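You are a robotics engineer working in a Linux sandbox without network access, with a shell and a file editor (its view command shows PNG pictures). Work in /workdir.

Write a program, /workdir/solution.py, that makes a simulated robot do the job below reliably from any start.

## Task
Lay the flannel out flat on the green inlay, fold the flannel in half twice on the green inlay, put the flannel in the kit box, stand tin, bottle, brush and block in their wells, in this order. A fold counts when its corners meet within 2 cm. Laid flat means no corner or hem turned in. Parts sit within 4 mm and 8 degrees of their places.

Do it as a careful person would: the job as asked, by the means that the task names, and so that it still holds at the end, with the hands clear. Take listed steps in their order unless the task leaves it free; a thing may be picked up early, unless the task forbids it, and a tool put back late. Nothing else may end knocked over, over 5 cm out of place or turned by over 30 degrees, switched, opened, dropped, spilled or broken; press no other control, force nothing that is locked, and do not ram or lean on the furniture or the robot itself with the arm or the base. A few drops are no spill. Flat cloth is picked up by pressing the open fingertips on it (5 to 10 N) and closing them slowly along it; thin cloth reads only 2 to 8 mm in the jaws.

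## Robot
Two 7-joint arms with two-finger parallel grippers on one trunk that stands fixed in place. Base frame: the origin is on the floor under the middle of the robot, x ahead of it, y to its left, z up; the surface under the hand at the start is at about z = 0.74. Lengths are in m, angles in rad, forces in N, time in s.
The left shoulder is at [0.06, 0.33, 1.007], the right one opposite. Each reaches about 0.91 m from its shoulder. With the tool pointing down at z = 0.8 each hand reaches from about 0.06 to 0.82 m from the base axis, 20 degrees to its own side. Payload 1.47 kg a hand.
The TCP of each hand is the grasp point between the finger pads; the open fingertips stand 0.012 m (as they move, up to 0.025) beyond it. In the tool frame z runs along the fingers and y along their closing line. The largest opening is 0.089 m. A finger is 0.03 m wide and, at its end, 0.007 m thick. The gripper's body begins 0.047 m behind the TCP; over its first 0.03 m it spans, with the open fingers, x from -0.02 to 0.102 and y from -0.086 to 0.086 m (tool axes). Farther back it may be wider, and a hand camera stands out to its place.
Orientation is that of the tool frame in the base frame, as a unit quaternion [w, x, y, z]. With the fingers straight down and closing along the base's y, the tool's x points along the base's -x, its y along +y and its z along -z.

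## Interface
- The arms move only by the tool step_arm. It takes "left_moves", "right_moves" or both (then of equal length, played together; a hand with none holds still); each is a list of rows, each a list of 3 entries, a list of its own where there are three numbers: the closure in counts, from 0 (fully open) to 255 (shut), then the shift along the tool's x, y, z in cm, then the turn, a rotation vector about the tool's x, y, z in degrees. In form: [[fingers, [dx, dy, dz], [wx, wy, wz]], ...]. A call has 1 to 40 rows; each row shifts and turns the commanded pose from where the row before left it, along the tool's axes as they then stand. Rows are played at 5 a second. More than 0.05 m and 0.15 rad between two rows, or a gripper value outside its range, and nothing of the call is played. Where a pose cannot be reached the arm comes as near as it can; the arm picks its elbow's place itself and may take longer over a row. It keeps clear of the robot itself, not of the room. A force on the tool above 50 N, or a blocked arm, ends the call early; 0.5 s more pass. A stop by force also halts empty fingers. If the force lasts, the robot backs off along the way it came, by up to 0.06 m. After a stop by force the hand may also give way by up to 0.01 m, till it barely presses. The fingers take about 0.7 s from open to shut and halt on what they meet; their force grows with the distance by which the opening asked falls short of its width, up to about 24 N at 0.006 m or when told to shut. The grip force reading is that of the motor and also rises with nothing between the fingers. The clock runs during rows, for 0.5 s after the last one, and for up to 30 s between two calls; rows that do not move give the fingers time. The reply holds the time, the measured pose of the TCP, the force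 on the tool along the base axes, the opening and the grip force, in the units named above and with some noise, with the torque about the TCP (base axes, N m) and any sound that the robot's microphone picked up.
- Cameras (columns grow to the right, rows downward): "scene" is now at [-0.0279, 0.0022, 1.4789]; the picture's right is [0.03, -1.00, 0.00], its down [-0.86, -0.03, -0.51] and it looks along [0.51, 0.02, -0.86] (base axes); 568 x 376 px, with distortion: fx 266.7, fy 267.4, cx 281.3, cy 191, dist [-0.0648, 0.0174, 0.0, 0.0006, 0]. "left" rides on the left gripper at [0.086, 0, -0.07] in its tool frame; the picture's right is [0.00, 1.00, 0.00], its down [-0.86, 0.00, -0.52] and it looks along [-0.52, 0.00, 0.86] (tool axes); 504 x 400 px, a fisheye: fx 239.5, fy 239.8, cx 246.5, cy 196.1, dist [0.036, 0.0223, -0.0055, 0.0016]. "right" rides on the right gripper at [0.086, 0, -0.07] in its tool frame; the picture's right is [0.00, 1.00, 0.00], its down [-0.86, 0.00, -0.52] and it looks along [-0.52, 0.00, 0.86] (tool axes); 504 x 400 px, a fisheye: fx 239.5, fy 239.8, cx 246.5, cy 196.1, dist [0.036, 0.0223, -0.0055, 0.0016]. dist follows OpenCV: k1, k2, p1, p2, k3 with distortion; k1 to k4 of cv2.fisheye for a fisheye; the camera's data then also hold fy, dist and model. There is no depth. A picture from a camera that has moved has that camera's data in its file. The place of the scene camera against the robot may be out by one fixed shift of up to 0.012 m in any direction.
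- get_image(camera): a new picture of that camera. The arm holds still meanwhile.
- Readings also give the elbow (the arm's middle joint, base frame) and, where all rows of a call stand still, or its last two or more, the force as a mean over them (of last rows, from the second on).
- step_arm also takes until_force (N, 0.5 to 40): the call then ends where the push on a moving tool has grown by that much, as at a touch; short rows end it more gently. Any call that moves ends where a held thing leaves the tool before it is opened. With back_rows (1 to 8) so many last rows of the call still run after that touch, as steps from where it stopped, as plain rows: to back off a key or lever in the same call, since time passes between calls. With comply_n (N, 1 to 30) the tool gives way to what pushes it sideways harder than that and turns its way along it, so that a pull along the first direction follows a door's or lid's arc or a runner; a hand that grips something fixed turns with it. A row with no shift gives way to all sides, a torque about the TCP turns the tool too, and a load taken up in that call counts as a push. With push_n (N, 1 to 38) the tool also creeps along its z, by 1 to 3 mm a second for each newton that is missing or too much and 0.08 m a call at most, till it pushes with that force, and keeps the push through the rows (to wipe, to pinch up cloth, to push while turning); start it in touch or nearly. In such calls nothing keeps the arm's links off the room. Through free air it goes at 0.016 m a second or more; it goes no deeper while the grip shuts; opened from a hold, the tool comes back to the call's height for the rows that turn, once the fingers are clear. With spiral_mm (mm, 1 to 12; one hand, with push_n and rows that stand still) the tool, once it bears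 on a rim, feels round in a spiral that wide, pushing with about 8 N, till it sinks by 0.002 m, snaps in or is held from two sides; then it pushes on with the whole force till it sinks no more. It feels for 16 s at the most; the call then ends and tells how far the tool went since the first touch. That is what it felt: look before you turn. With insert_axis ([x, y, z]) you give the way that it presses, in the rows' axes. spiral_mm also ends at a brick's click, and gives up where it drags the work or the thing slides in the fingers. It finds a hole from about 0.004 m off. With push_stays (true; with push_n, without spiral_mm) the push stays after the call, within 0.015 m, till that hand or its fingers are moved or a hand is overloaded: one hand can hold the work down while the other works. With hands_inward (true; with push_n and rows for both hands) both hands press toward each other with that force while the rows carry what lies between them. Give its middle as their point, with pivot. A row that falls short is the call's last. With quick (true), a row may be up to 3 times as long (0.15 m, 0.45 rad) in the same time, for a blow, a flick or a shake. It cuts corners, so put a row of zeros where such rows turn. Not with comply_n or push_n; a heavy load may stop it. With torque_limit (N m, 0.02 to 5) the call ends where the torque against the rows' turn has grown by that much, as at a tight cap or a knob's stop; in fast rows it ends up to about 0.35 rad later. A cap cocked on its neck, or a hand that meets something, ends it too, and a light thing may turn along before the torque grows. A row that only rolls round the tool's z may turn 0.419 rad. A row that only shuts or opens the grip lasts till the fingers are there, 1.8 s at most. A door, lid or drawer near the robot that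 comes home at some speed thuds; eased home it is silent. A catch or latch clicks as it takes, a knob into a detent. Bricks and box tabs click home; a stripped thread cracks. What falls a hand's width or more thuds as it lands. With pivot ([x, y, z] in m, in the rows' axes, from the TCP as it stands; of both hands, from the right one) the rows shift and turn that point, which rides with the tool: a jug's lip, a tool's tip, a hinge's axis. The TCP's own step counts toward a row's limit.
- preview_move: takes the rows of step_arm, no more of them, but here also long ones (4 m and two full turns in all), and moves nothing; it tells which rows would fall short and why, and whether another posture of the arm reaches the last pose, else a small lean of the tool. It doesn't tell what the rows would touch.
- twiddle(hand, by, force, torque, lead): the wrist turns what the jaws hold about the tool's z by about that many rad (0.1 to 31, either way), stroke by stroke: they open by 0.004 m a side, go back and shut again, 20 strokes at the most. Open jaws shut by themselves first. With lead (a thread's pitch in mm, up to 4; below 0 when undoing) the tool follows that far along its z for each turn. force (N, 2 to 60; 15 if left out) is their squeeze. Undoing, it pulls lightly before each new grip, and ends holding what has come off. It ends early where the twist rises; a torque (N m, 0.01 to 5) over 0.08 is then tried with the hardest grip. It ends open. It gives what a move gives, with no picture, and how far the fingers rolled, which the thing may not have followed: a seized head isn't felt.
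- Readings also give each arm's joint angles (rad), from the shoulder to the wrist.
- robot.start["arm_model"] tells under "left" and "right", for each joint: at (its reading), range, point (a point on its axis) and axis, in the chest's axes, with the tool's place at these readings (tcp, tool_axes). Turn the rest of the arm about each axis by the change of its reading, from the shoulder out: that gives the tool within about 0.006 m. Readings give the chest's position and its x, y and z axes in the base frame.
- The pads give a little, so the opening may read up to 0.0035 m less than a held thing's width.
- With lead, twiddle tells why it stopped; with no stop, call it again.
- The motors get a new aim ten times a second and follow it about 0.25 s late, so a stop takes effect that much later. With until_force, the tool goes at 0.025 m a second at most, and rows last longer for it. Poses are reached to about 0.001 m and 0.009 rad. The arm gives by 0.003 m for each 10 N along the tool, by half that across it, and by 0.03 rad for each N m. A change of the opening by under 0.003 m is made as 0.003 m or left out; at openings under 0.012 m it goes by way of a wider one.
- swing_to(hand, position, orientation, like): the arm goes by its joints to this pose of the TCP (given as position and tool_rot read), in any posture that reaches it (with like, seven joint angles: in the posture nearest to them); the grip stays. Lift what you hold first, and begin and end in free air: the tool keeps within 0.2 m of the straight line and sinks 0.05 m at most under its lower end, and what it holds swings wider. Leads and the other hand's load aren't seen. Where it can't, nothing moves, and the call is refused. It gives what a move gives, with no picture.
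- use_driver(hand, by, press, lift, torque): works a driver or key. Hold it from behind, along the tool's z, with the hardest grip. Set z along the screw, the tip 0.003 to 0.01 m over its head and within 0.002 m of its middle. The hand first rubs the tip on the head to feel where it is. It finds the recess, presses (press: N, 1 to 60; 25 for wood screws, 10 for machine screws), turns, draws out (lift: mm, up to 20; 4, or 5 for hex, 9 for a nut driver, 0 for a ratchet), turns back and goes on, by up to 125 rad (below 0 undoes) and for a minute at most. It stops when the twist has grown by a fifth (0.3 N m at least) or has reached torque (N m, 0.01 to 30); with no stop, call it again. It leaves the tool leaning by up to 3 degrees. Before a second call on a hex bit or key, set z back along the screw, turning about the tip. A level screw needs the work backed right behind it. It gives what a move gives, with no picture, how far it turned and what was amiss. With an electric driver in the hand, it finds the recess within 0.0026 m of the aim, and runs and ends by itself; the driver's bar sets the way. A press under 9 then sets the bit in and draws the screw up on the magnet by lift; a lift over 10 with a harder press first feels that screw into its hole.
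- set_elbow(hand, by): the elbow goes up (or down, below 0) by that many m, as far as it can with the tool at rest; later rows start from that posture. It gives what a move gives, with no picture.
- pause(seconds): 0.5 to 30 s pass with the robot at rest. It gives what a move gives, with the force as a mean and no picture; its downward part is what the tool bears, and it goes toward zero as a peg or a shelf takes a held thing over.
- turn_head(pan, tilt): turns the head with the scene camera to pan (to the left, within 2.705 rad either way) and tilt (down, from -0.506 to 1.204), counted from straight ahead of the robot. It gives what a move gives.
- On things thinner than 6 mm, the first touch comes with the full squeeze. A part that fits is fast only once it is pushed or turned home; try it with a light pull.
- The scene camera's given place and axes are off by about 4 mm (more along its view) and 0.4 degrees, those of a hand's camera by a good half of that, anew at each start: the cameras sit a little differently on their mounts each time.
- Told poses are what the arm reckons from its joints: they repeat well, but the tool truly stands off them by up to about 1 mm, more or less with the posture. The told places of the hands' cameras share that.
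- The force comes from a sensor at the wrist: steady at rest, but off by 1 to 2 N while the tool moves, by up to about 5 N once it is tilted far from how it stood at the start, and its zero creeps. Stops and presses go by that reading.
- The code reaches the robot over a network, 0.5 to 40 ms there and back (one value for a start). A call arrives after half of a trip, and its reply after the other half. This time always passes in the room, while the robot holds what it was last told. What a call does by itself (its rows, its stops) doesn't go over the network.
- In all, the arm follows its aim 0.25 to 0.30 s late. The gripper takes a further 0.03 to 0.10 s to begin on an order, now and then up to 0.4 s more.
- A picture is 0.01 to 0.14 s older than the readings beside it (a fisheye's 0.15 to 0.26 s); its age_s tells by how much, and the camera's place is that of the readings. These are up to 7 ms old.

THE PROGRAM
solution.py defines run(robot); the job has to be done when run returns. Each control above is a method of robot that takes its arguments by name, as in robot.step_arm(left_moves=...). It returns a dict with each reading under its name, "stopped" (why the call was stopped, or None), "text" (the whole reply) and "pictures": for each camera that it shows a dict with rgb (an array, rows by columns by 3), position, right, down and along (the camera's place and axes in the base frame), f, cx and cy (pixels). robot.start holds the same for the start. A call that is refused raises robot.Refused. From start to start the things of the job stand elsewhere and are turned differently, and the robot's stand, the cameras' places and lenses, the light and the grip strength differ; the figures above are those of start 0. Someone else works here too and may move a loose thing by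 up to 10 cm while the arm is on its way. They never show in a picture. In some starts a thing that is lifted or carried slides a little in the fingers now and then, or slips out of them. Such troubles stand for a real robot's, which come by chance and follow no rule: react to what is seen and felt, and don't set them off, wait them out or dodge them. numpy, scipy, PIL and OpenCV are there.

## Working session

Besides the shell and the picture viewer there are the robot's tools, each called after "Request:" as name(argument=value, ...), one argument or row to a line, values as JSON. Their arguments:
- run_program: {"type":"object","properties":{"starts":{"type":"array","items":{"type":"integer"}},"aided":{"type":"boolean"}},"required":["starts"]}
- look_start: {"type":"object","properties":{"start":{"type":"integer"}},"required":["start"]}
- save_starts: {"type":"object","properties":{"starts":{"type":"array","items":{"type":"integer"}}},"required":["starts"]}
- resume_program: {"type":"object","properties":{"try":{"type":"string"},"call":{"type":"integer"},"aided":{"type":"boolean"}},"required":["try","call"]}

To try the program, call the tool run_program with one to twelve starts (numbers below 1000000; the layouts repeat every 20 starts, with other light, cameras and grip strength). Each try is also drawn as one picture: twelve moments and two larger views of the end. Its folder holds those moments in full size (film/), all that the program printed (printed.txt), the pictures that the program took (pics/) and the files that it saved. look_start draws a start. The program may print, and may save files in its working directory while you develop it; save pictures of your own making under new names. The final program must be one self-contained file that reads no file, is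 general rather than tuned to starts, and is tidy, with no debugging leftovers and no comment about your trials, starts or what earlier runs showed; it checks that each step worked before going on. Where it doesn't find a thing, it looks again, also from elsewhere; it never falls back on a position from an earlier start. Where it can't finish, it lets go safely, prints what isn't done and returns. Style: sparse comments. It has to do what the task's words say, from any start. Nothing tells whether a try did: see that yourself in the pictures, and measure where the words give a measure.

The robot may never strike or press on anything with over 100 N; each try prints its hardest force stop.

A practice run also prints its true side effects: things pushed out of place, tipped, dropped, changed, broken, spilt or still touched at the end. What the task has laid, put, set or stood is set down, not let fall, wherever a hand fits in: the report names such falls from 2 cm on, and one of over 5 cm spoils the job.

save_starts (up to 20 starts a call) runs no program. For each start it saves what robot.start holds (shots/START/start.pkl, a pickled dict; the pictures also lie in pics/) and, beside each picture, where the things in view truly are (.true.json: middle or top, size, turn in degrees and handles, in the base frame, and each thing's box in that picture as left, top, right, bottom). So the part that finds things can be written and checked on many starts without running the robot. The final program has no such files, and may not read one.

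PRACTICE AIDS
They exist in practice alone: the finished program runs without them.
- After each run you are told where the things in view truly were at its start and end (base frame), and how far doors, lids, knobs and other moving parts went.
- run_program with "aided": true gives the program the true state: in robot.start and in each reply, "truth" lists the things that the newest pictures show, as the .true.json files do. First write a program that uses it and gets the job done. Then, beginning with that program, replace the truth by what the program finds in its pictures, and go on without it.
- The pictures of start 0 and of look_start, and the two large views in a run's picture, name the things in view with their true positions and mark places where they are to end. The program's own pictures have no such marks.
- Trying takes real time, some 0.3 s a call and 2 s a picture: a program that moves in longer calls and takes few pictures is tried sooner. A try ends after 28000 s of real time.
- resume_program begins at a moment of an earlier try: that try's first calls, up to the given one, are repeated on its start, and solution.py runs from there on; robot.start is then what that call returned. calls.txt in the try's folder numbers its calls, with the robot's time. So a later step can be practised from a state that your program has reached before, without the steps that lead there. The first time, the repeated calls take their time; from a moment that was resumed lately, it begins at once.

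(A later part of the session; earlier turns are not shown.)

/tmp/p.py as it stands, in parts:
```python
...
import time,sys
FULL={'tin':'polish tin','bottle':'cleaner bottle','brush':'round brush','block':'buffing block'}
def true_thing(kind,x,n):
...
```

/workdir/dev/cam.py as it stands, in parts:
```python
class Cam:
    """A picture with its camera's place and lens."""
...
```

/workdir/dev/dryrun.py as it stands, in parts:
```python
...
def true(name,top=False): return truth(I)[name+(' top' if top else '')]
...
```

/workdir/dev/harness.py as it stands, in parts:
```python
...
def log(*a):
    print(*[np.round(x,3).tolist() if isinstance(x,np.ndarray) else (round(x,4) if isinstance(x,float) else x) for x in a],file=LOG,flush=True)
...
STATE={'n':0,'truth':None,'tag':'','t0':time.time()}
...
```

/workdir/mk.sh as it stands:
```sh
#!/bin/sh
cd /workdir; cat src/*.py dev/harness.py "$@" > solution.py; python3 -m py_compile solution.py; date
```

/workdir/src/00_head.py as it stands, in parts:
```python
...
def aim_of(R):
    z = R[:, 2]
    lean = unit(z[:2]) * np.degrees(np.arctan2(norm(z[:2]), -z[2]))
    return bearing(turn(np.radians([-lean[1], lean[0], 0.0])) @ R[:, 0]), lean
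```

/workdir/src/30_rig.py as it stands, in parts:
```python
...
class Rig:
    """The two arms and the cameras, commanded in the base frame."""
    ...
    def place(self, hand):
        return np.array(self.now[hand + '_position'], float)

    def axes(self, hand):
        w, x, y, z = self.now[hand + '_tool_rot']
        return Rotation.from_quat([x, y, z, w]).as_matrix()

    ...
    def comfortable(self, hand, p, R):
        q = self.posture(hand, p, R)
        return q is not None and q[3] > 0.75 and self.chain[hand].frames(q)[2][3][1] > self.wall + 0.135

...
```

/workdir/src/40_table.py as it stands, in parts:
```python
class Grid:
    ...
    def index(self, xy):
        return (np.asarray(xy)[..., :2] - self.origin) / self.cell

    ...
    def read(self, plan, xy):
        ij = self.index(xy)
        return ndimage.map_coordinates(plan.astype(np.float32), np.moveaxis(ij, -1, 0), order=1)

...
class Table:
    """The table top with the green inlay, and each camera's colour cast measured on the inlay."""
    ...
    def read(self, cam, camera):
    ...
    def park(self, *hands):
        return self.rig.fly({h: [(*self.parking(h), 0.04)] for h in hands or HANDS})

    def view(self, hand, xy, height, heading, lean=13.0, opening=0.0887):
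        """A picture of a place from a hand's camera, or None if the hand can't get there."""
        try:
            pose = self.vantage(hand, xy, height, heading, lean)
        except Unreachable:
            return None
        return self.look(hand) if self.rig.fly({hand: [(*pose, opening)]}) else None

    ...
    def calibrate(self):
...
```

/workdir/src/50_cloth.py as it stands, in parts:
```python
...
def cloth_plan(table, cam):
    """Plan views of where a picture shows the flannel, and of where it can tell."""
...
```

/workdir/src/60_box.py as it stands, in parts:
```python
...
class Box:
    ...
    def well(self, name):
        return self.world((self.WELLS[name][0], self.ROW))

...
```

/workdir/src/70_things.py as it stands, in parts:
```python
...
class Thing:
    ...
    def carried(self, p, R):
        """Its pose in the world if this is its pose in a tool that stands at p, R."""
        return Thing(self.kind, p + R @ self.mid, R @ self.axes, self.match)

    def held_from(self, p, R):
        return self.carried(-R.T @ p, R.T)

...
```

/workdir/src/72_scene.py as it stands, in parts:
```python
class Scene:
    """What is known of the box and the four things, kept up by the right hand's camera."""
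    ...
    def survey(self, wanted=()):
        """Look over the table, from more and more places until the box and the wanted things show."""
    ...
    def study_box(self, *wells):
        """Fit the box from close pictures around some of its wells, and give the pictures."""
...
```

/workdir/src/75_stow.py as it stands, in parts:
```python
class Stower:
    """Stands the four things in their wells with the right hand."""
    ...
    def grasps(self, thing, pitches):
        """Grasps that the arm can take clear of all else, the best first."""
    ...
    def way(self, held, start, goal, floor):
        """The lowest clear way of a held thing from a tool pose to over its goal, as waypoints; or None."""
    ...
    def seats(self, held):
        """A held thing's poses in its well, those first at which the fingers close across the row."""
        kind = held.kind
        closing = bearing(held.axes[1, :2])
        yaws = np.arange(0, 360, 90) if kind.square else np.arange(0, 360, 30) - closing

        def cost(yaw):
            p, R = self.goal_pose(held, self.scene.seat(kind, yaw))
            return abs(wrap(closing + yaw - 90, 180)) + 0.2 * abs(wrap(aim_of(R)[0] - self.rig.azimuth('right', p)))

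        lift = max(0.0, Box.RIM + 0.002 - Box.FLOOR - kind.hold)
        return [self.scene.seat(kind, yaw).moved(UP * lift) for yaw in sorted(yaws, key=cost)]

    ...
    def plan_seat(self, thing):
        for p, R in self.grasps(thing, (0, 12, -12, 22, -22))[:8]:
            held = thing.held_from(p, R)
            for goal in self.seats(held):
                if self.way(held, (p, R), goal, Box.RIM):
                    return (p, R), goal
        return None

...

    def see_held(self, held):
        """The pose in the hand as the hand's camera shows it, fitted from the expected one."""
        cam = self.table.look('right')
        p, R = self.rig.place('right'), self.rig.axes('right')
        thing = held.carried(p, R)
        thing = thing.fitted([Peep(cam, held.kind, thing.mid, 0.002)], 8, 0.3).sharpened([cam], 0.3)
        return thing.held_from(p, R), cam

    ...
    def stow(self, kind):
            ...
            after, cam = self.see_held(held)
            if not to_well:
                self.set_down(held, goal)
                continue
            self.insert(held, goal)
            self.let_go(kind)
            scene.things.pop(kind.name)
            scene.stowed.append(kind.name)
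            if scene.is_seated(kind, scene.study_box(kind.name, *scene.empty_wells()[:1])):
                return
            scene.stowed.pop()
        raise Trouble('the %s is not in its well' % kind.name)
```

```bash
cd /workdir; python3 - <<'E'
s=open('src/30_rig.py').read()
s=s.replace("q is not None and q[3] > 0.75 and","q is not None and 0.75 < q[3] < 2.97 and")
open('src/30_rig.py','w').write(s)
s=open('src/75_stow.py').read()
s=s.replace('''        for p, R in self.grasps(thing, (0, 12, -12, 22, -22))[:8]:
            held = thing.held_from(p, R)
            for goal in self.seats(held):
                if self.way(held, (p, R), goal, Box.RIM):
                    return (p, R), goal
        return None''','''        for pitch in (0, 10, -10, 20, -20):
            for p, R in self.grasps(thing, [pitch])[:4]:
                held = thing.held_from(p, R)
                for goal in self.seats(held):
                    if self.way(held, (p, R), goal, Box.RIM):
                        return (p, R), goal
        return None''')
s=s.replace("Box.RIM + 0.002 - Box.FLOOR - kind.hold)","Box.RIM + 0.0015 + 0.015 * abs(held.axis[0]) - Box.FLOOR - kind.hold)")
open('src/75_stow.py','w').write(s)
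E
timeout 300 python3 /tmp/p.py 1 4 11 12 13 14
cat > dev/h2.py <<'E'
FULL={'tin':'polish tin','bottle':'cleaner bottle','brush':'round brush','block':'buffing block'}
def cmp(th):
    x=th and true(FULL[th.kind.name])
    return th and (th.kind.name,np.round(th.mid,4).tolist(),'tilt %.1f match %.2f'%(th.tilt,th.match),x and ('err',np.round((th.mid-x['centre'])*1e3,1).tolist(),x['tilt']))
def wrapm(cls,name,after,tag=None):
    f=getattr(cls,name)
    def g(self,*a,**k):
        if tag: STATE['tag']=tag
        r=f(self,*a,**k); after(self,r,*a); return r
    setattr(cls,name,g)
wrapm(Scene,'survey',lambda s,r,*a:log('SURVEY',s.box.mid,s.box.yaw,*[cmp(t) for t in s.things.values()]),'survey')
wrapm(Scene,'inspect',lambda s,r,*a:log('INSPECT',cmp(r)),'insp')
wrapm(Scene,'study_box',lambda s,r,*a:log('BOX',s.box.mid.round(4).tolist(),s.box.yaw,true('kit box') and true('kit box')['centre']),'box')
wrapm(Scene,'is_seated',lambda s,r,k,c:log('SEATED',r,k.name,s.box.well(k.name).round(4).tolist(),true(FULL[k.name])))
for nm in('seat','stand','lay'): wrapm(Stower,'plan_'+nm,lambda s,r,th,nm=nm:log('PLAN',nm,r and (np.round(th.held_from(*r[0]).axis,2).tolist(),np.round(r[1].mid,3).tolist(),round(aim_of(r[0][1])[0]))))
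wrapm(Stower,'pick',lambda s,r,*a:log('PICK',r),'pre')
wrapm(Stower,'see_held',lambda s,r,h:log('HELD',(r[0].mid-h.mid)*1e3,np.degrees(np.cross(h.axis,r[0].axis)),r[0].match,cmp(h.carried(s.rig.place('right'),s.rig.axes('right')))),'held')
wrapm(Stower,'carry',lambda s,r,*a:log('CARRY',r))
wrapm(Stower,'insert',lambda s,r,*a:log('INSERT',r))
def cloth_obstacle(t,cam):
    m=cloth_plan(t,cam)[0]; g=t.grid; d=(ndimage.distance_transform_edt(~m)*g.cell).astype(np.float32); f=Scene.distance
    def distance(self,points,skip=None):
        ij=np.clip(np.round(g.index(points)).astype(int),0,np.array(g.shape)-1)
        return np.minimum(f(self,points,skip),np.hypot(d[ij[...,0],ij[...,1]],np.maximum(points[...,2]-0.77,0))+0.02)
    Scene.distance=distance
E
cat > dev/e17.py <<'E'
def run(robot):
    STATE['truth']=robot.start.get('truth'); rig=Rig(robot); t=Table(rig)
    t.survey(t.read(Cam(robot.start['pictures']['scene']),'scene')); STATE['tag']='cal'; t.calibrate()
    cloth_obstacle(t,t.view('left',t.mid+[-0.05,0],0.42,0)); t.park('left')
    sc=Scene(t); st=Stower(sc)
    try:
        sc.survey([k.name for k in KINDS]); sc.study_box('tin')
        for kind in KINDS: st.stow(kind)
    except Trouble as e: log('TROUBLE',e); print('trouble',e)
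    t.park('right')
E
./mk.sh dev/h2.py dev/e17.py
```

```text
1 tin seat(p10 h43) 0s | bottle seat(p0 h43) 0s | brush seat(p0 h43) 0s | block seat(p0 h43) 0s
4 tin stand(p0 h43) seat(p0 h43) 1s | bottle seat(p0 h43) 0s | brush lay(p90 h25) stand(p59 h25) seat(p0 h43) 1s | block stand(p59 h25) seat(p-10 h43) 0s
11 tin seat(p0 h43) 0s | bottle lay(p90 h25) stand(p70 h43) seat(p0 h43) 1s | brush seat(p0 h43) 0s | block seat(p10 h43) 0s
12 tin seat(p0 h43) 0s | bottle lay(p90 h25) stand(p70 h43) seat(p0 h43) 1s | brush stand(p0 h25) seat(p0 h43) 1s | block stand(p59 h25) seat(p10 h43) 0s
13 tin seat(p20 h43) 1s | bottle seat(p19 h43) 1s | brush seat(p10 h43) 1s | block stand(p70 h25) seat(p10 h43) 0s
14 tin stand(p0 h43) seat(p0 h43) 1s | bottle seat(p0 h56) 0s | brush stand(p0 h25) seat(p0 h43) 1s | block seat(p0 h43) 0s
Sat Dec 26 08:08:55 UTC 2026
```

Request:
run_program(
  starts=[0,2,4,5,9,13],
  aided=true,
)

```text
start 0: the program ran to its end; ended at 227 s after 145 calls; force stops 0; side effects: none; picture: runs/021_start0/film.png
truly, at the start (base frame, m): flannel middle [0.469, 0.105, 0.756], its own corners [[0.581, 0.131, 0.741], [0.478, 0.104, 0.74], [0.302, 0.063, 0.741], [0.522, 0.137, 0.749]], 26% lying open; green inlay top [0.47, 0.1, 0.74], turned -90.0 degrees; kit box top [0.343, -0.265, 0.746], turned -109.0 degrees; kit box middle [0.374, -0.276, 0.755], turned -109.0 degrees; polish tin middle [0.623, -0.325, 0.763], turned 105.0 degrees; cleaner bottle middle [0.623, -0.41, 0.751], turned -173.0 degrees; round brush middle [0.633, -0.209, 0.773], turned 112.0 degrees; buffing block middle [0.606, -0.16, 0.776], turned -126.0 degrees; small goods board middle [0.614, -0.243, 0.743], turned -82.0 degrees
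truly, at the end (base frame, m): flannel middle [0.469, 0.105, 0.756], its own corners [[0.581, 0.131, 0.741], [0.478, 0.104, 0.74], [0.302, 0.063, 0.741], [0.522, 0.137, 0.749]], 26% lying open; green inlay top [0.47, 0.1, 0.74], turned -90.0 degrees; kit box top [0.343, -0.265, 0.746], turned -109.0 degrees; kit box middle [0.375, -0.276, 0.755], turned -109.0 degrees; polish tin middle [0.488, -0.245, 0.765], turned 175.0 degrees; cleaner bottle middle [0.623, -0.41, 0.751], turned -173.0 degrees; round brush middle [0.633, -0.209, 0.773], turned 112.0 degrees; buffing block middle [0.606, -0.16, 0.776], turned -126.0 degrees; small goods board middle [0.614, -0.243, 0.743], turned -82.0 degrees; purple t-shirt middle [0.463, 0.68, 0.772], its own corners (two of the hem, then the upper outer ends) [[0.384, 0.675, 0.741], [0.456, 0.684, 0.741], [0.512, 0.581, 0.741], [0.408, 0.756, 0.741]], the middle of its top edge [0.547, 0.657, 0.745], 20% lying open
trouble the bottle is not in its well

start 2: the program ran to its end; ended at 435 s after 220 calls; force stops 0; side effects: none; picture: runs/021_start2/film.png
truly, at the start (base frame, m): flannel middle [0.479, -0.01, 0.754], its own corners [[0.618, -0.016, 0.742], [0.493, -0.021, 0.741], [0.353, -0.102, 0.741], [0.458, 0.07, 0.741]], 28% lying open; green inlay top [0.52, 0.05, 0.74], turned -90.0 degrees; kit box top [0.391, -0.314, 0.746], turned -89.0 degrees; kit box middle [0.424, -0.314, 0.755], turned -89.0 degrees; polish tin middle [0.621, -0.355, 0.763], turned -112.0 degrees; cleaner bottle middle [0.616, -0.471, 0.751], turned -3.0 degrees; round brush middle [0.646, -0.253, 0.773], turned -109.0 degrees; buffing block middle [0.586, -0.203, 0.767], turned 92.0 degrees; small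 goods board middle [0.64, -0.31, 0.743], turned -90.0 degrees
truly, at the end (base frame, m): flannel middle [0.479, -0.01, 0.754], its own corners [[0.619, -0.017, 0.742], [0.493, -0.021, 0.741], [0.353, -0.102, 0.741], [0.458, 0.07, 0.741]], 28% lying open; green inlay top [0.52, 0.05, 0.74], turned -90.0 degrees; kit box top [0.392, -0.312, 0.746], turned -89.0 degrees; kit box middle [0.425, -0.311, 0.755], turned -89.0 degrees; polish tin middle [0.521, -0.245, 0.765], turned 54.0 degrees; cleaner bottle middle [0.521, -0.294, 0.784], turned -171.0 degrees; round brush middle [0.523, -0.339, 0.775], turned 154.0 degrees; buffing block middle [0.523, -0.386, 0.778], turned -179.0 degrees; small goods board middle [0.64, -0.309, 0.743], turned -90.0 degrees; purple t-shirt middle [0.513, 0.63, 0.772], its own corners (two of the hem, then the upper outer ends) [[0.434, 0.625, 0.741], [0.506, 0.634, 0.741], [0.562, 0.531, 0.741], [0.458, 0.706, 0.741]], the middle of its top edge [0.597, 0.607, 0.745], 20% lying open

start 4: the program ran to its end; ended at 368 s after 229 calls; force stops 0; side effects: none; picture: runs/021_start4/film.png
truly, at the start (base frame, m): flannel middle [0.395, 0.075, 0.756], its own corners [[0.509, 0.09, 0.752], [0.406, 0.073, 0.74], [0.253, 0.061, 0.741], [0.433, 0.121, 0.747]], 27% lying open; green inlay top [0.47, 0.1, 0.74], turned -90.0 degrees; kit box top [0.363, -0.247, 0.746], turned 176.0 degrees; kit box middle [0.361, -0.28, 0.755], turned 176.0 degrees; polish tin middle [0.542, -0.3, 0.76], turned -94.0 degrees; cleaner bottle middle [0.544, -0.203, 0.776], turned 0.0 degrees; round brush middle [0.667, -0.386, 0.757], turned -93.0 degrees; buffing block middle [0.65, -0.088, 0.752], turned 164.0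 degrees; small goods board middle [0.59, -0.26, 0.743], turned -90.0 degrees
truly, at the end (base frame, m): flannel middle [0.395, 0.075, 0.756], its own corners [[0.509, 0.09, 0.752], [0.406, 0.073, 0.74], [0.253, 0.061, 0.741], [0.433, 0.121, 0.747]], 27% lying open; green inlay top [0.47, 0.1, 0.74], turned -90.0 degrees; kit box top [0.364, -0.246, 0.746], turned 176.0 degrees; kit box middle [0.362, -0.279, 0.755], turned 176.0 degrees; polish tin middle [0.42, -0.38, 0.765], turned -141.0 degrees; cleaner bottle middle [0.371, -0.376, 0.784], turned -22.0 degrees; round brush middle [0.326, -0.373, 0.775], turned 23.0 degrees; buffing block middle [0.28, -0.37, 0.778], turned -95.0 degrees; small goods board middle [0.59, -0.26, 0.743], turned -90.0 degrees; purple t-shirt middle [0.463, 0.68, 0.772], its own corners (two of the hem, then the upper outer ends) [[0.384, 0.675, 0.741], [0.456, 0.684, 0.741], [0.512, 0.581, 0.741], [0.408, 0.756, 0.741]], the middle of its top edge [0.547, 0.657, 0.745], 20% lying open
trouble the wells are not to be seen

start 5: the program ran to its end; ended at 324 s after 188 calls; force stops 0; side effects: none; picture: runs/021_start5/film.png
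truly, at the start (base frame, m): flannel middle [0.578, -0.015, 0.757], its own corners [[0.679, 0.05, 0.741], [0.576, 0.007, 0.741], [0.438, -0.137, 0.741], [0.609, 0.041, 0.742]], 30% lying open; green inlay top [0.57, 0.05, 0.74], turned -90.0 degrees; kit box top [0.436, -0.372, 0.746], turned -89.0 degrees; kit box middle [0.469, -0.371, 0.755], turned -89.0 degrees; polish tin middle [0.704, -0.337, 0.763], turned 31.0 degrees; cleaner bottle middle [0.629, -0.424, 0.766], turned 43.0 degrees; round brush middle [0.716, -0.267, 0.773], turned 93.0 degrees; buffing block middle [0.612, -0.218, 0.752], turned -102.0 degrees; small goods board middle [0.696, -0.318, 0.743], turned -93.0 degrees
truly, at the end (base frame, m): flannel middle [0.575, -0.01, 0.756], its own corners [[0.679, 0.05, 0.741], [0.576, 0.008, 0.741], [0.426, -0.123, 0.741], [0.606, 0.05, 0.741]], 31% lying open; green inlay top [0.57, 0.05, 0.74], turned -90.0 degrees; kit box top [0.435, -0.366, 0.746], turned -91.0 degrees; kit box middle [0.468, -0.366, 0.755], turned -91.0 degrees; polish tin middle [0.566, -0.302, 0.765], turned 91.0 degrees; cleaner bottle middle [0.565, -0.352, 0.784], turned 120.0 degrees; round brush middle [0.565, -0.397, 0.775], turned -3.0 degrees; buffing block middle [0.564, -0.442, 0.778], turned -2.0 degrees; small goods board middle [0.696, -0.318, 0.743], turned -93.0 degrees; purple t-shirt middle [0.563, 0.629, 0.772], its own corners (two of the hem, then the upper outer ends) [[0.484, 0.625, 0.741], [0.556, 0.633, 0.741], [0.612, 0.531, 0.741], [0.508, 0.706, 0.741]], the middle of its top edge [0.647, 0.607, 0.745], 20% lying open

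start 9: the program ran to its end; ended at 349 s after 212 calls; force stops 0; side effects: none; picture: runs/021_start9/film.png
truly, at the start (base frame, m): flannel middle [0.455, 0.167, 0.756], its own corners [[0.557, 0.209, 0.741], [0.467, 0.186, 0.741], [0.318, 0.086, 0.741], [0.462, 0.243, 0.741]], 29% lying open; green inlay top [0.52, 0.2, 0.74], turned -90.0 degrees; kit box top [0.442, -0.126, 0.746], turned -167.0 degrees; kit box middle [0.449, -0.158, 0.755], turned -167.0 degrees; polish tin middle [0.657, -0.292, 0.762], turned 2.0 degrees; cleaner bottle middle [0.714, -0.059, 0.751], turned 91.0 degrees; round brush middle [0.669, -0.108, 0.773], turned -78.0 degrees; buffing block middle [0.64, -0.06, 0.776], turned -90.0 degrees; small goods board middle [0.64, -0.16, 0.743], turned -90.0 degrees
truly, at the end (base frame, m): flannel middle [0.455, 0.167, 0.756], its own corners [[0.557, 0.209, 0.741], [0.467, 0.186, 0.741], [0.318, 0.086, 0.741], [0.462, 0.243, 0.741]], 29% lying open; green inlay top [0.52, 0.2, 0.74], turned -90.0 degrees; kit box top [0.44, -0.128, 0.746], turned -167.0 degrees; kit box middle [0.447, -0.16, 0.755], turned -167.0 degrees; polish tin middle [0.533, -0.241, 0.765], turned -18.0 degrees; cleaner bottle middle [0.484, -0.252, 0.784], turned 125.0 degrees; round brush middle [0.44, -0.261, 0.775], turned -45.0 degrees; buffing block middle [0.395, -0.272, 0.778], turned -78.0 degrees; small goods board middle [0.64, -0.16, 0.743], turned -90.0 degrees; purple t-shirt middle [0.513, 0.78, 0.772], its own corners (two of the hem, then the upper outer ends) [[0.434, 0.775, 0.741], [0.506, 0.784, 0.741], [0.562, 0.681, 0.741], [0.458, 0.856, 0.741]], the middle of its top edge [0.597, 0.757, 0.745], 20%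 lying open

start 13: the program ran to its end; ended at 178 s after 124 calls; force stops 0; side effects: none; picture: runs/021_start13/film.png
truly, at the start (base frame, m): flannel middle [0.483, 0.134, 0.757], its own corners [[0.59, 0.177, 0.741], [0.493, 0.136, 0.741], [0.321, 0.068, 0.741], [0.536, 0.181, 0.743]], 28% lying open; green inlay top [0.47, 0.2, 0.74], turned -90.0 degrees; kit box top [0.413, -0.137, 0.746], turned 97.0 degrees; kit box middle [0.38, -0.141, 0.755], turned 97.0 degrees; polish tin middle [0.637, -0.204, 0.763], turned 172.0 degrees; cleaner bottle middle [0.631, -0.034, 0.782], turned -97.0 degrees; round brush middle [0.6, -0.102, 0.773], turned -19.0 degrees; buffing block middle [0.556, -0.313, 0.752], turned 156.0 degrees; small goods board middle [0.615, -0.157, 0.743], turned -97.0 degrees
truly, at the end (base frame, m): flannel middle [0.483, 0.134, 0.757], its own corners [[0.59, 0.177, 0.741], [0.493, 0.136, 0.741], [0.321, 0.068, 0.741], [0.536, 0.181, 0.743]], 28% lying open; green inlay top [0.47, 0.2, 0.74], turned -90.0 degrees; kit box top [0.412, -0.137, 0.746], turned 97.0 degrees; kit box middle [0.38, -0.141, 0.755], turned 97.0 degrees; polish tin middle [0.291, -0.219, 0.765], turned -75.0 degrees; cleaner bottle middle [0.631, -0.034, 0.782], turned -97.0 degrees; round brush middle [0.6, -0.102, 0.773], turned -19.0 degrees; buffing block middle [0.556, -0.313, 0.752], turned 156.0 degrees; small goods board middle [0.615, -0.157, 0.743], turned -97.0 degrees; purple t-shirt middle [0.463, 0.78, 0.772], its own corners (two of the hem, then the upper outer ends) [[0.384, 0.775, 0.741], [0.456, 0.784, 0.741], [0.512, 0.681, 0.741], [0.408, 0.856, 0.741]], the middle of its top edge [0.547, 0.757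, 0.745], 20% lying open
trouble the tin is not to be found
```

```bash
cd /workdir; for n in 0 13; do echo == $n; grep -v "get_image" runs/021_start$n/log.txt | cut -c1-260 | grep -v "^# [0-9]* step_arm  t=[0-9.]* ([0-9]*)   r " | head -60; done
```

```text
== 0
# 1 step_arm  t=4.1 (5)   l [0.3999, 0.4101, 0.9902] F[0.7, -0.3, -0.1] w0.0403/0.1 r [0.4001, -0.2105, 0.9897] F[0.1, 0.0, -0.1] w0.0409/0.1
# 2 step_arm  t=5.7 (2)   l [0.3939, 0.1593, 1.0715] F[0.5, -0.1, 0.4] w0.0887/0.1
# 4 step_arm  t=8.1 (2)   l [0.4205, 0.1863, 1.073] F[0.4, 0.1, -0.1] w0.0887/0.0
# 6 step_arm  t=10.1 (2)   l [0.3093, 0.3115, 0.8814] F[0.1, 0.1, -0.1] w0.0887/0.2
# 8 step_arm  t=12.5 (3)   l [0.2284, 0.3306, 0.8946] F[0.3, -0.3, -0.3] w0.0887/0.1
# 10 swing_to  t=16.0 (4)   l [0.2143, 0.271, 0.8948] F[0.0, 0.0, -0.3] w0.0887/0.0
# 12 step_arm  t=18.5 (3)   l [0.2946, 0.2525, 0.8827] F[0.0, -0.2, -0.1] w0.0887/0.0
# 14 step_arm  t=20.1 (2)   l [0.4199, 0.1337, 1.0719] F[0.2, -0.2, -0.4] w0.0887/0.0
# 16 step_arm  t=22.1 (2)   l [0.3988, 0.4097, 0.9897] F[0.7, 0.0, -0.1] w0.0409/0.0
# 25 swing_to  t=35.2 (4)   r [0.2728, -0.1346, 0.8825] F[-0.2, -0.1, 0.1] w0.0887/0.0
# 32 step_arm  t=45.1 (3)   l [0.3952, 0.1001, 1.0736] F[0.1, -0.3, 0.1] w0.0887/0.0
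# 34 step_arm  t=46.9 (2)   l [0.4007, 0.4115, 0.9888] F[0.3, -0.7, 0.0] w0.0403/0.0
SURVEY [0.376, -0.275] 251.4828 ('tin', [0.623, -0.3223, 0.7645], 'tilt 5.8 match 0.69', ('err', [0.0, 2.7, 1.5], 0)) ('bottle', [0.6237, -0.4096, 0.753], 'tilt 98.0 match 0.81', ('err', [0.7, 0.4, 2.0], 90)) ('brush', [0.6343, -0.2083, 0.7754], 'tilt 2.2 matc
BOX [0.3751, -0.2749] 251.4035 [0.374, -0.276, 0.755]
# 51 swing_to  t=71.4 (4)   r [0.6131, -0.3454, 0.8651] F[-0.3, -0.6, -0.1] w0.0887/0.1
INSPECT ('tin', [0.6238, -0.324, 0.7633], 'tilt 0.8 match 0.80', ('err', [0.8, 1.0, 0.3], 0))
PLAN seat ([0.0, 0.0, -1.0], [0.488, -0.243, 0.766], 1)
PICK True
HELD [3.529, 17.884, -0.916] [11.249, 4.569, 0.005] 0.6501 ('tin', [0.6238, -0.324, 0.7633], 'tilt 0.0 match 0.80', ('err', [0.8, 1.0, 0.3], 0))
CARRY True
HELD [0.192, 1.208, 0.729] [0.041, 4.072, -0.016] 0.7866 ('tin', [0.4869, -0.2432, 0.8007], 'tilt 0.5 match 0.80', ('err', [-0.1, 1.8, -0.3], 1))
# 62 step_arm  t=89.9 (4) stopped in row 11 (right hand): the force on the tool changed by as much as was asked; the commanded pose now   r [0.4889, -0.2433, 0.8106] F[-0.2, 0.0, -0.1] w0.0448/22.5
# 63 step_arm  t=92.8 (5) stopped in row 3 (right hand): it sank and bears again, or is held from two sides; the commanded pose is now t  r [0.489, -0.2436, 0.7938] F[-0.2, -0.1, 0.7] w0.0448/22.8
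INSERT True
BOX [0.3756, -0.2751] 251.4495 [0.375, -0.276, 0.755]
SEATED True tin [0.4885, -0.2434] {'name': 'polish tin', 'centre': [0.488, -0.245, 0.765], 'size': [0.045, 0.045, 0.034], 'yaw': 175.0, 'tilt': 0, 'foot_top_z': [0.748, 0.782]}
# 76 swing_to  t=110.6 (4)   r [0.6168, -0.3852, 0.8649] F[0.3, -0.5, 0.2] w0.0887/0.1
INSPECT ('bottle', [0.624, -0.4092, 0.7526], 'tilt 91.5 match 0.90', ('err', [1.0, 0.8, 1.6], 90))
PLAN stand ([0.87, -0.0, -0.5], [0.571, -0.039, 0.776], -82)
# 78 swing_to  t=116.3 (6) stopped (right hand): the arm was blocked; the commanded pose is now the measured one ['stops so far: 1'] r [0.6296, -0.438, 0.8648] F[0.2, 0.1, 0.1] w0.0887/0.1
# 79 swing_to  t=117.4 (2) stopped (right hand): the arm was blocked (forearm on something outside); the commanded pose is now the measur ['hardest press of base, trunk or arm so far: 40 N', 'stops so far: 2'] r [0.6341, -0.4301, 0.8704] F[-0.2, 0.4, -0.1] w0.
# 80 step_arm  t=118.6 (1)  ['hardest press of base, trunk or arm so far: 40 N', 'stops so far: 2'] r [0.6336, -0.4298, 0.8694] F[-0.3, 0.3, 0.4] w0.0383/0.1
PICK False
# 81 step_arm  t=120.3 (2)  ['hardest press of base, trunk or arm so far: 40 N', 'stops so far: 2'] r [0.6104, -0.4318, 0.8654] F[0.2, -0.2, -0.2] w0.0887/0.1
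# 83 step_arm  t=122.9 (3)  ['hardest press of base, trunk or arm so far: 40 N', 'stops so far: 2'] r [0.6489, -0.4123, 0.864] F[0.8, -0.3, -0.2] w0.0887/0.0
# 85 step_arm  t=125.5 (3)  ['hardest press of base, trunk or arm so far: 40 N', 'stops so far: 2'] r [0.6163, -0.3852, 0.8653] F[-0.1, 0.1, -0.1] w0.0887/0.2
INSPECT ('bottle', [0.6239, -0.41, 0.7519], 'tilt 91.7 match 0.90', ('err', [0.9, -0.0, 0.9], 90))
PLAN stand ([0.87, -0.0, -0.5], [0.571, -0.039, 0.776], -83)
# 87 swing_to  t=131.4 (6) stopped (right hand): the arm was blocked; the commanded pose is now the measured one ['hardest press of base, trunk or arm so far: 40 N', 'stops so far: 3'] r [0.6254, -0.4404, 0.8619] F[0.0, 0.0, 0.3] w0.0887/0.1
# 88 swing_to  t=132.6 (2) stopped (right hand): the arm was blocked (forearm on something outside); the commanded pose is now the measur ['hardest press of base, trunk or arm so far: 47 N', 'stops so far: 4'] r [0.6331, -0.4285, 0.8706] F[0.0, 0.1, -0.2] w0.0
# 89 step_arm  t=133.8 (1)  ['hardest press of base, trunk or arm so far: 47 N', 'stops so far: 4'] r [0.6335, -0.4288, 0.8703] F[-0.5, 0.1, 0.3] w0.0389/0.0
PICK False
# 90 step_arm  t=135.8 (2)  ['hardest press of base, trunk or arm so far: 47 N', 'stops so far: 4'] r [0.6094, -0.433, 0.8647] F[0.2, -0.1, 0.1] w0.0887/0.2
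# 92 step_arm  t=138.3 (3)  ['hardest press of base, trunk or arm so far: 47 N', 'stops so far: 4'] r [0.6487, -0.4131, 0.8639] F[-0.3, 0.3, 0.6] w0.0887/0.1
# 94 step_arm  t=140.9 (3)  ['hardest press of base, trunk or arm so far: 47 N', 'stops so far: 4'] r [0.6162, -0.3859, 0.8646] F[0.2, 0.2, -0.2] w0.0887/0.0
INSPECT ('bottle', [0.6238, -0.4099, 0.7518], 'tilt 91.7 match 0.90', ('err', [0.8, 0.1, 0.8], 90))
PLAN stand ([0.87, 0.0, -0.5], [0.571, -0.039, 0.776], -83)
# 96 swing_to  t=146.3 (5) stopped (right hand): the arm was blocked; the commanded pose is now the measured one ['hardest press of base, trunk or arm so far: 47 N', 'stops so far: 5'] r [0.6218, -0.4449, 0.8587] F[-0.1, 0.5, 0.2] w0.0887/0.1
# 97 swing_to  t=147.3 (2) stopped (right hand): the arm was blocked; the commanded pose is now the measured one ['hardest press of base, trunk or arm so far: 47 N', 'stops so far: 6'] r [0.6244, -0.4421, 0.8607] F[-0.3, 0.3, 0.3] w0.0887/0.0
# 98 step_arm  t=148.4 (1)  ['hardest press of base, trunk or arm so far: 47 N', 'stops so far: 6'] r [0.6244, -0.4421, 0.8607] F[-0.3, 0.3, 0.4] w0.0383/0.1
PICK False
# 99 swing_to  t=150.9 (2)  ['hardest press of base, trunk or arm so far: 47 N', 'stops so far: 6'] r [0.6097, -0.4303, 0.8649] F[0.3, -0.1, 0.0] w0.0383/0.1
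# 100 step_arm  t=152.0 (1)  ['hardest press of base, trunk or arm so far: 47 N', 'stops so far: 6'] r [0.6098, -0.4304, 0.865] F[0.4, 0.1, 0.0] w0.0887/0.1
# 102 step_arm  t=154.6 (3)  ['hardest press of base, trunk or arm so far: 47 N', 'stops so far: 6'] r [0.649, -0.4138, 0.8651] F[0.3, -0.2, -0.2] w0.0887/0.1
# 104 step_arm  t=157.2 (3)  ['hardest press of base, trunk or arm so far: 47 N', 'stops so far: 6'] r [0.6164, -0.3858, 0.8652] F[0.4, -0.3, 0.4] w0.0887/0.1
INSPECT ('bottle', [0.6237, -0.4095, 0.7519], 'tilt 91.4 match 0.90', ('err', [0.7, 0.5, 0.9], 90))
PLAN stand ([0.87, 0.0, -0.5], [0.571, -0.039, 0.776], -83)
# 106 swing_to  t=162.7 (5) stopped (right hand): the arm was blocked (forearm on something outside); the commanded pose is now the measur ['hardest press of base, trunk or arm so far: 50 N', 'stops so far: 7'] r [0.6273, -0.4298, 0.8649] F[0.2, -6.2, -1.0] w0
# 107 swing_to  t=163.8 (1) stopped (right hand): the arm was blocked (forearm on something outside); the commanded pose is now the measur ['hardest press of base, trunk or arm so far: 51 N', 'stops so far: 8'] r [0.6319, -0.4243, 0.8686] F[-0.1, -1.8, -1.4] w
# 108 step_arm  t=164.9 (2)  ['hardest press of base, trunk or arm so far: 51 N', 'stops so far: 8'] r [0.6317, -0.4236, 0.8683] F[-0.2, 0.0, -0.3] w0.0389/0.1
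== 13
# 1 step_arm  t=4.0 (5)   l [0.4006, 0.5162, 0.9891] F[0.0, -0.4, -0.1] w0.0408/0.0 r [0.4001, -0.1036, 0.9901] F[-0.2, 0.1, 0.1] w0.0408/0.1
# 2 step_arm  t=5.6 (2)   l [0.399, 0.2655, 1.0723] F[0.7, -0.9, -0.1] w0.0888/0.1
# 4 swing_to  t=8.7 (4)   l [0.4261, 0.2922, 1.072] F[-0.3, -0.6, -0.4] w0.0888/0.1
# 6 step_arm  t=10.3 (2)   l [0.3004, 0.4339, 0.8832] F[-0.3, -0.3, -0.7] w0.0888/0.1
# 8 step_arm  t=12.7 (3)   l [0.2241, 0.4138, 0.891] F[-0.2, -0.4, -0.6] w0.0888/0.1
# 10 swing_to  t=16.3 (5)   l [0.2354, 0.3526, 0.8954] F[-0.5, 0.4, 0.0] w0.0888/0.0
# 12 step_arm  t=18.6 (3)   l [0.3158, 0.374, 0.883] F[-0.5, 0.0, 0.0] w0.0888/0.1
# 14 step_arm  t=20.6 (2)   l [0.4261, 0.2409, 1.0726] F[0.0, -0.4, 0.4] w0.0888/0.1
# 16 step_arm  t=22.6 (2)   l [0.4008, 0.5168, 0.9901] F[0.0, -0.4, 0.0] w0.0405/0.1
# 31 swing_to  t=41.3 (4)   r [0.4001, -0.1038, 0.9899] F[-0.2, 0.0, 0.1] w0.0888/0.1
# 33 step_arm  t=44.7 (3)   l [0.3928, 0.1997, 1.072] F[0.4, -1.1, 0.2] w0.0888/0.1
# 35 step_arm  t=46.7 (2)   l [0.4004, 0.5111, 0.9901] F[-0.3, -0.3, -0.1] w0.04/0.0
SURVEY [0.379, -0.141] 97.1673 ('tin', [0.6357, -0.2027, 0.7659], 'tilt 5.6 match 0.65', ('err', [-1.3, 1.3, 2.9], 0)) ('bottle', [0.6303, -0.0347, 0.7869], 'tilt 1.9 match 0.77', ('err', [-0.7, -0.7, 4.9], 0)) ('brush', [0.5997, -0.1021, 0.7775], 'tilt 1.3 ma
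# 46 swing_to  t=63.2 (4)   r [0.2722, -0.2031, 0.8649] F[0.0, 0.2, 0.4] w0.0888/0.1
BOX [0.3803, -0.1407] 97.1637 [0.38, -0.141, 0.755]
# 52 swing_to  t=70.8 (4)   r [0.6303, -0.2273, 0.8646] F[0.1, 0.0, 0.4] w0.0888/0.0
INSPECT ('tin', [0.6366, -0.2045, 0.7644], 'tilt 0.1 match 0.81', ('err', [-0.4, -0.5, 1.4], 0))
PLAN seat ([0.34, 0.0, -0.94], [0.292, -0.218, 0.772], 14)
PICK True
HELD [-0.895, 2.11, 1.096] [-0.296, 1.881, -0.097] 0.9573 ('tin', [0.6366, -0.2045, 0.7644], 'tilt 0.0 match 0.81', ('err', [-0.4, 0.5, 1.4], 0))
CARRY True
HELD [-1.283, 1.703, 0.06] [0.249, 0.835, 0.095] 0.9916 ('tin', [0.2912, -0.2163, 0.8008], 'tilt 0.0 match 0.81', ('err', [-1.8, -0.3, 1.8], 0))
# 63 step_arm  t=90.3 (3) stopped in row 9 (right hand): the force on the tool changed by as much as was asked; the commanded pose now l  r [0.2988, -0.2236, 0.8122] F[-0.3, -0.6, 0.3] w0.0443/20.6
# 64 step_arm  t=95.3 (9) stopped in row 3 (right hand): it sank and bears again, or is held from two sides; the commanded pose is now t  r [0.2948, -0.2249, 0.7945] F[-0.1, -0.3, 0.7] w0.0443/19.8
INSERT True
# 67 swing_to  t=100.1 (2)   r [0.2684, -0.1794, 0.8649] F[-0.1, 0.0, 0.2] w0.0524/0.1
BOX [0.3794, -0.1405] 97.006 [0.38, -0.141, 0.755]
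SEATED False tin [0.2912, -0.2178] {'name': 'polish tin', 'centre': [0.291, -0.219, 0.765], 'size': [0.045, 0.045, 0.034], 'yaw': -75.0, 'tilt': 0, 'foot_top_z': [0.748, 0.782]}
SURVEY [0.379, -0.14] 97.1983 ('bottle', [0.6307, -0.0343, 0.7864], 'tilt 0.9 match 0.81', ('err', [-0.3, -0.3, 4.4], 0)) ('brush', [0.5997, -0.1023, 0.7775], 'tilt 1.2 match 0.63', ('err', [-0.3, -0.3, 4.5], 0)) ('block', [0.5548, -0.3126, 0.7574], 'tilt 89.6
SURVEY [0.379, -0.141] 97.0409 ('bottle', [0.6304, -0.0351, 0.7873], 'tilt 2.2 match 0.77', ('err', [-0.6, -1.1, 5.3], 0)) ('brush', [0.5997, -0.1027, 0.7772], 'tilt 1.3 match 0.65', ('err', [-0.3, -0.7, 4.2], 0)) ('block', [0.5551, -0.3137, 0.7553], 'tilt 84.
SURVEY [0.379, -0.141] 97.1113 ('bottle', [0.6303, -0.0347, 0.7861], 'tilt 3.2 match 0.79', ('err', [-0.7, -0.7, 4.1], 0)) ('brush', [0.5997, -0.1022, 0.7765], 'tilt 1.4 match 0.70', ('err', [-0.3, -0.2, 3.5], 0)) ('block', [0.5547, -0.3127, 0.758], 'tilt 90.0
SURVEY [0.379, -0.141] 96.9771 ('bottle', [0.6304, -0.0353, 0.7875], 'tilt 2.7 match 0.78', ('err', [-0.6, -1.3, 5.5], 0)) ('brush', [0.5998, -0.1024, 0.7775], 'tilt 1.2 match 0.69', ('err', [-0.2, -0.4, 4.5], 0)) ('block', [0.5546, -0.3131, 0.757], 'tilt 89.6
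TROUBLE the tin is not to be found
```

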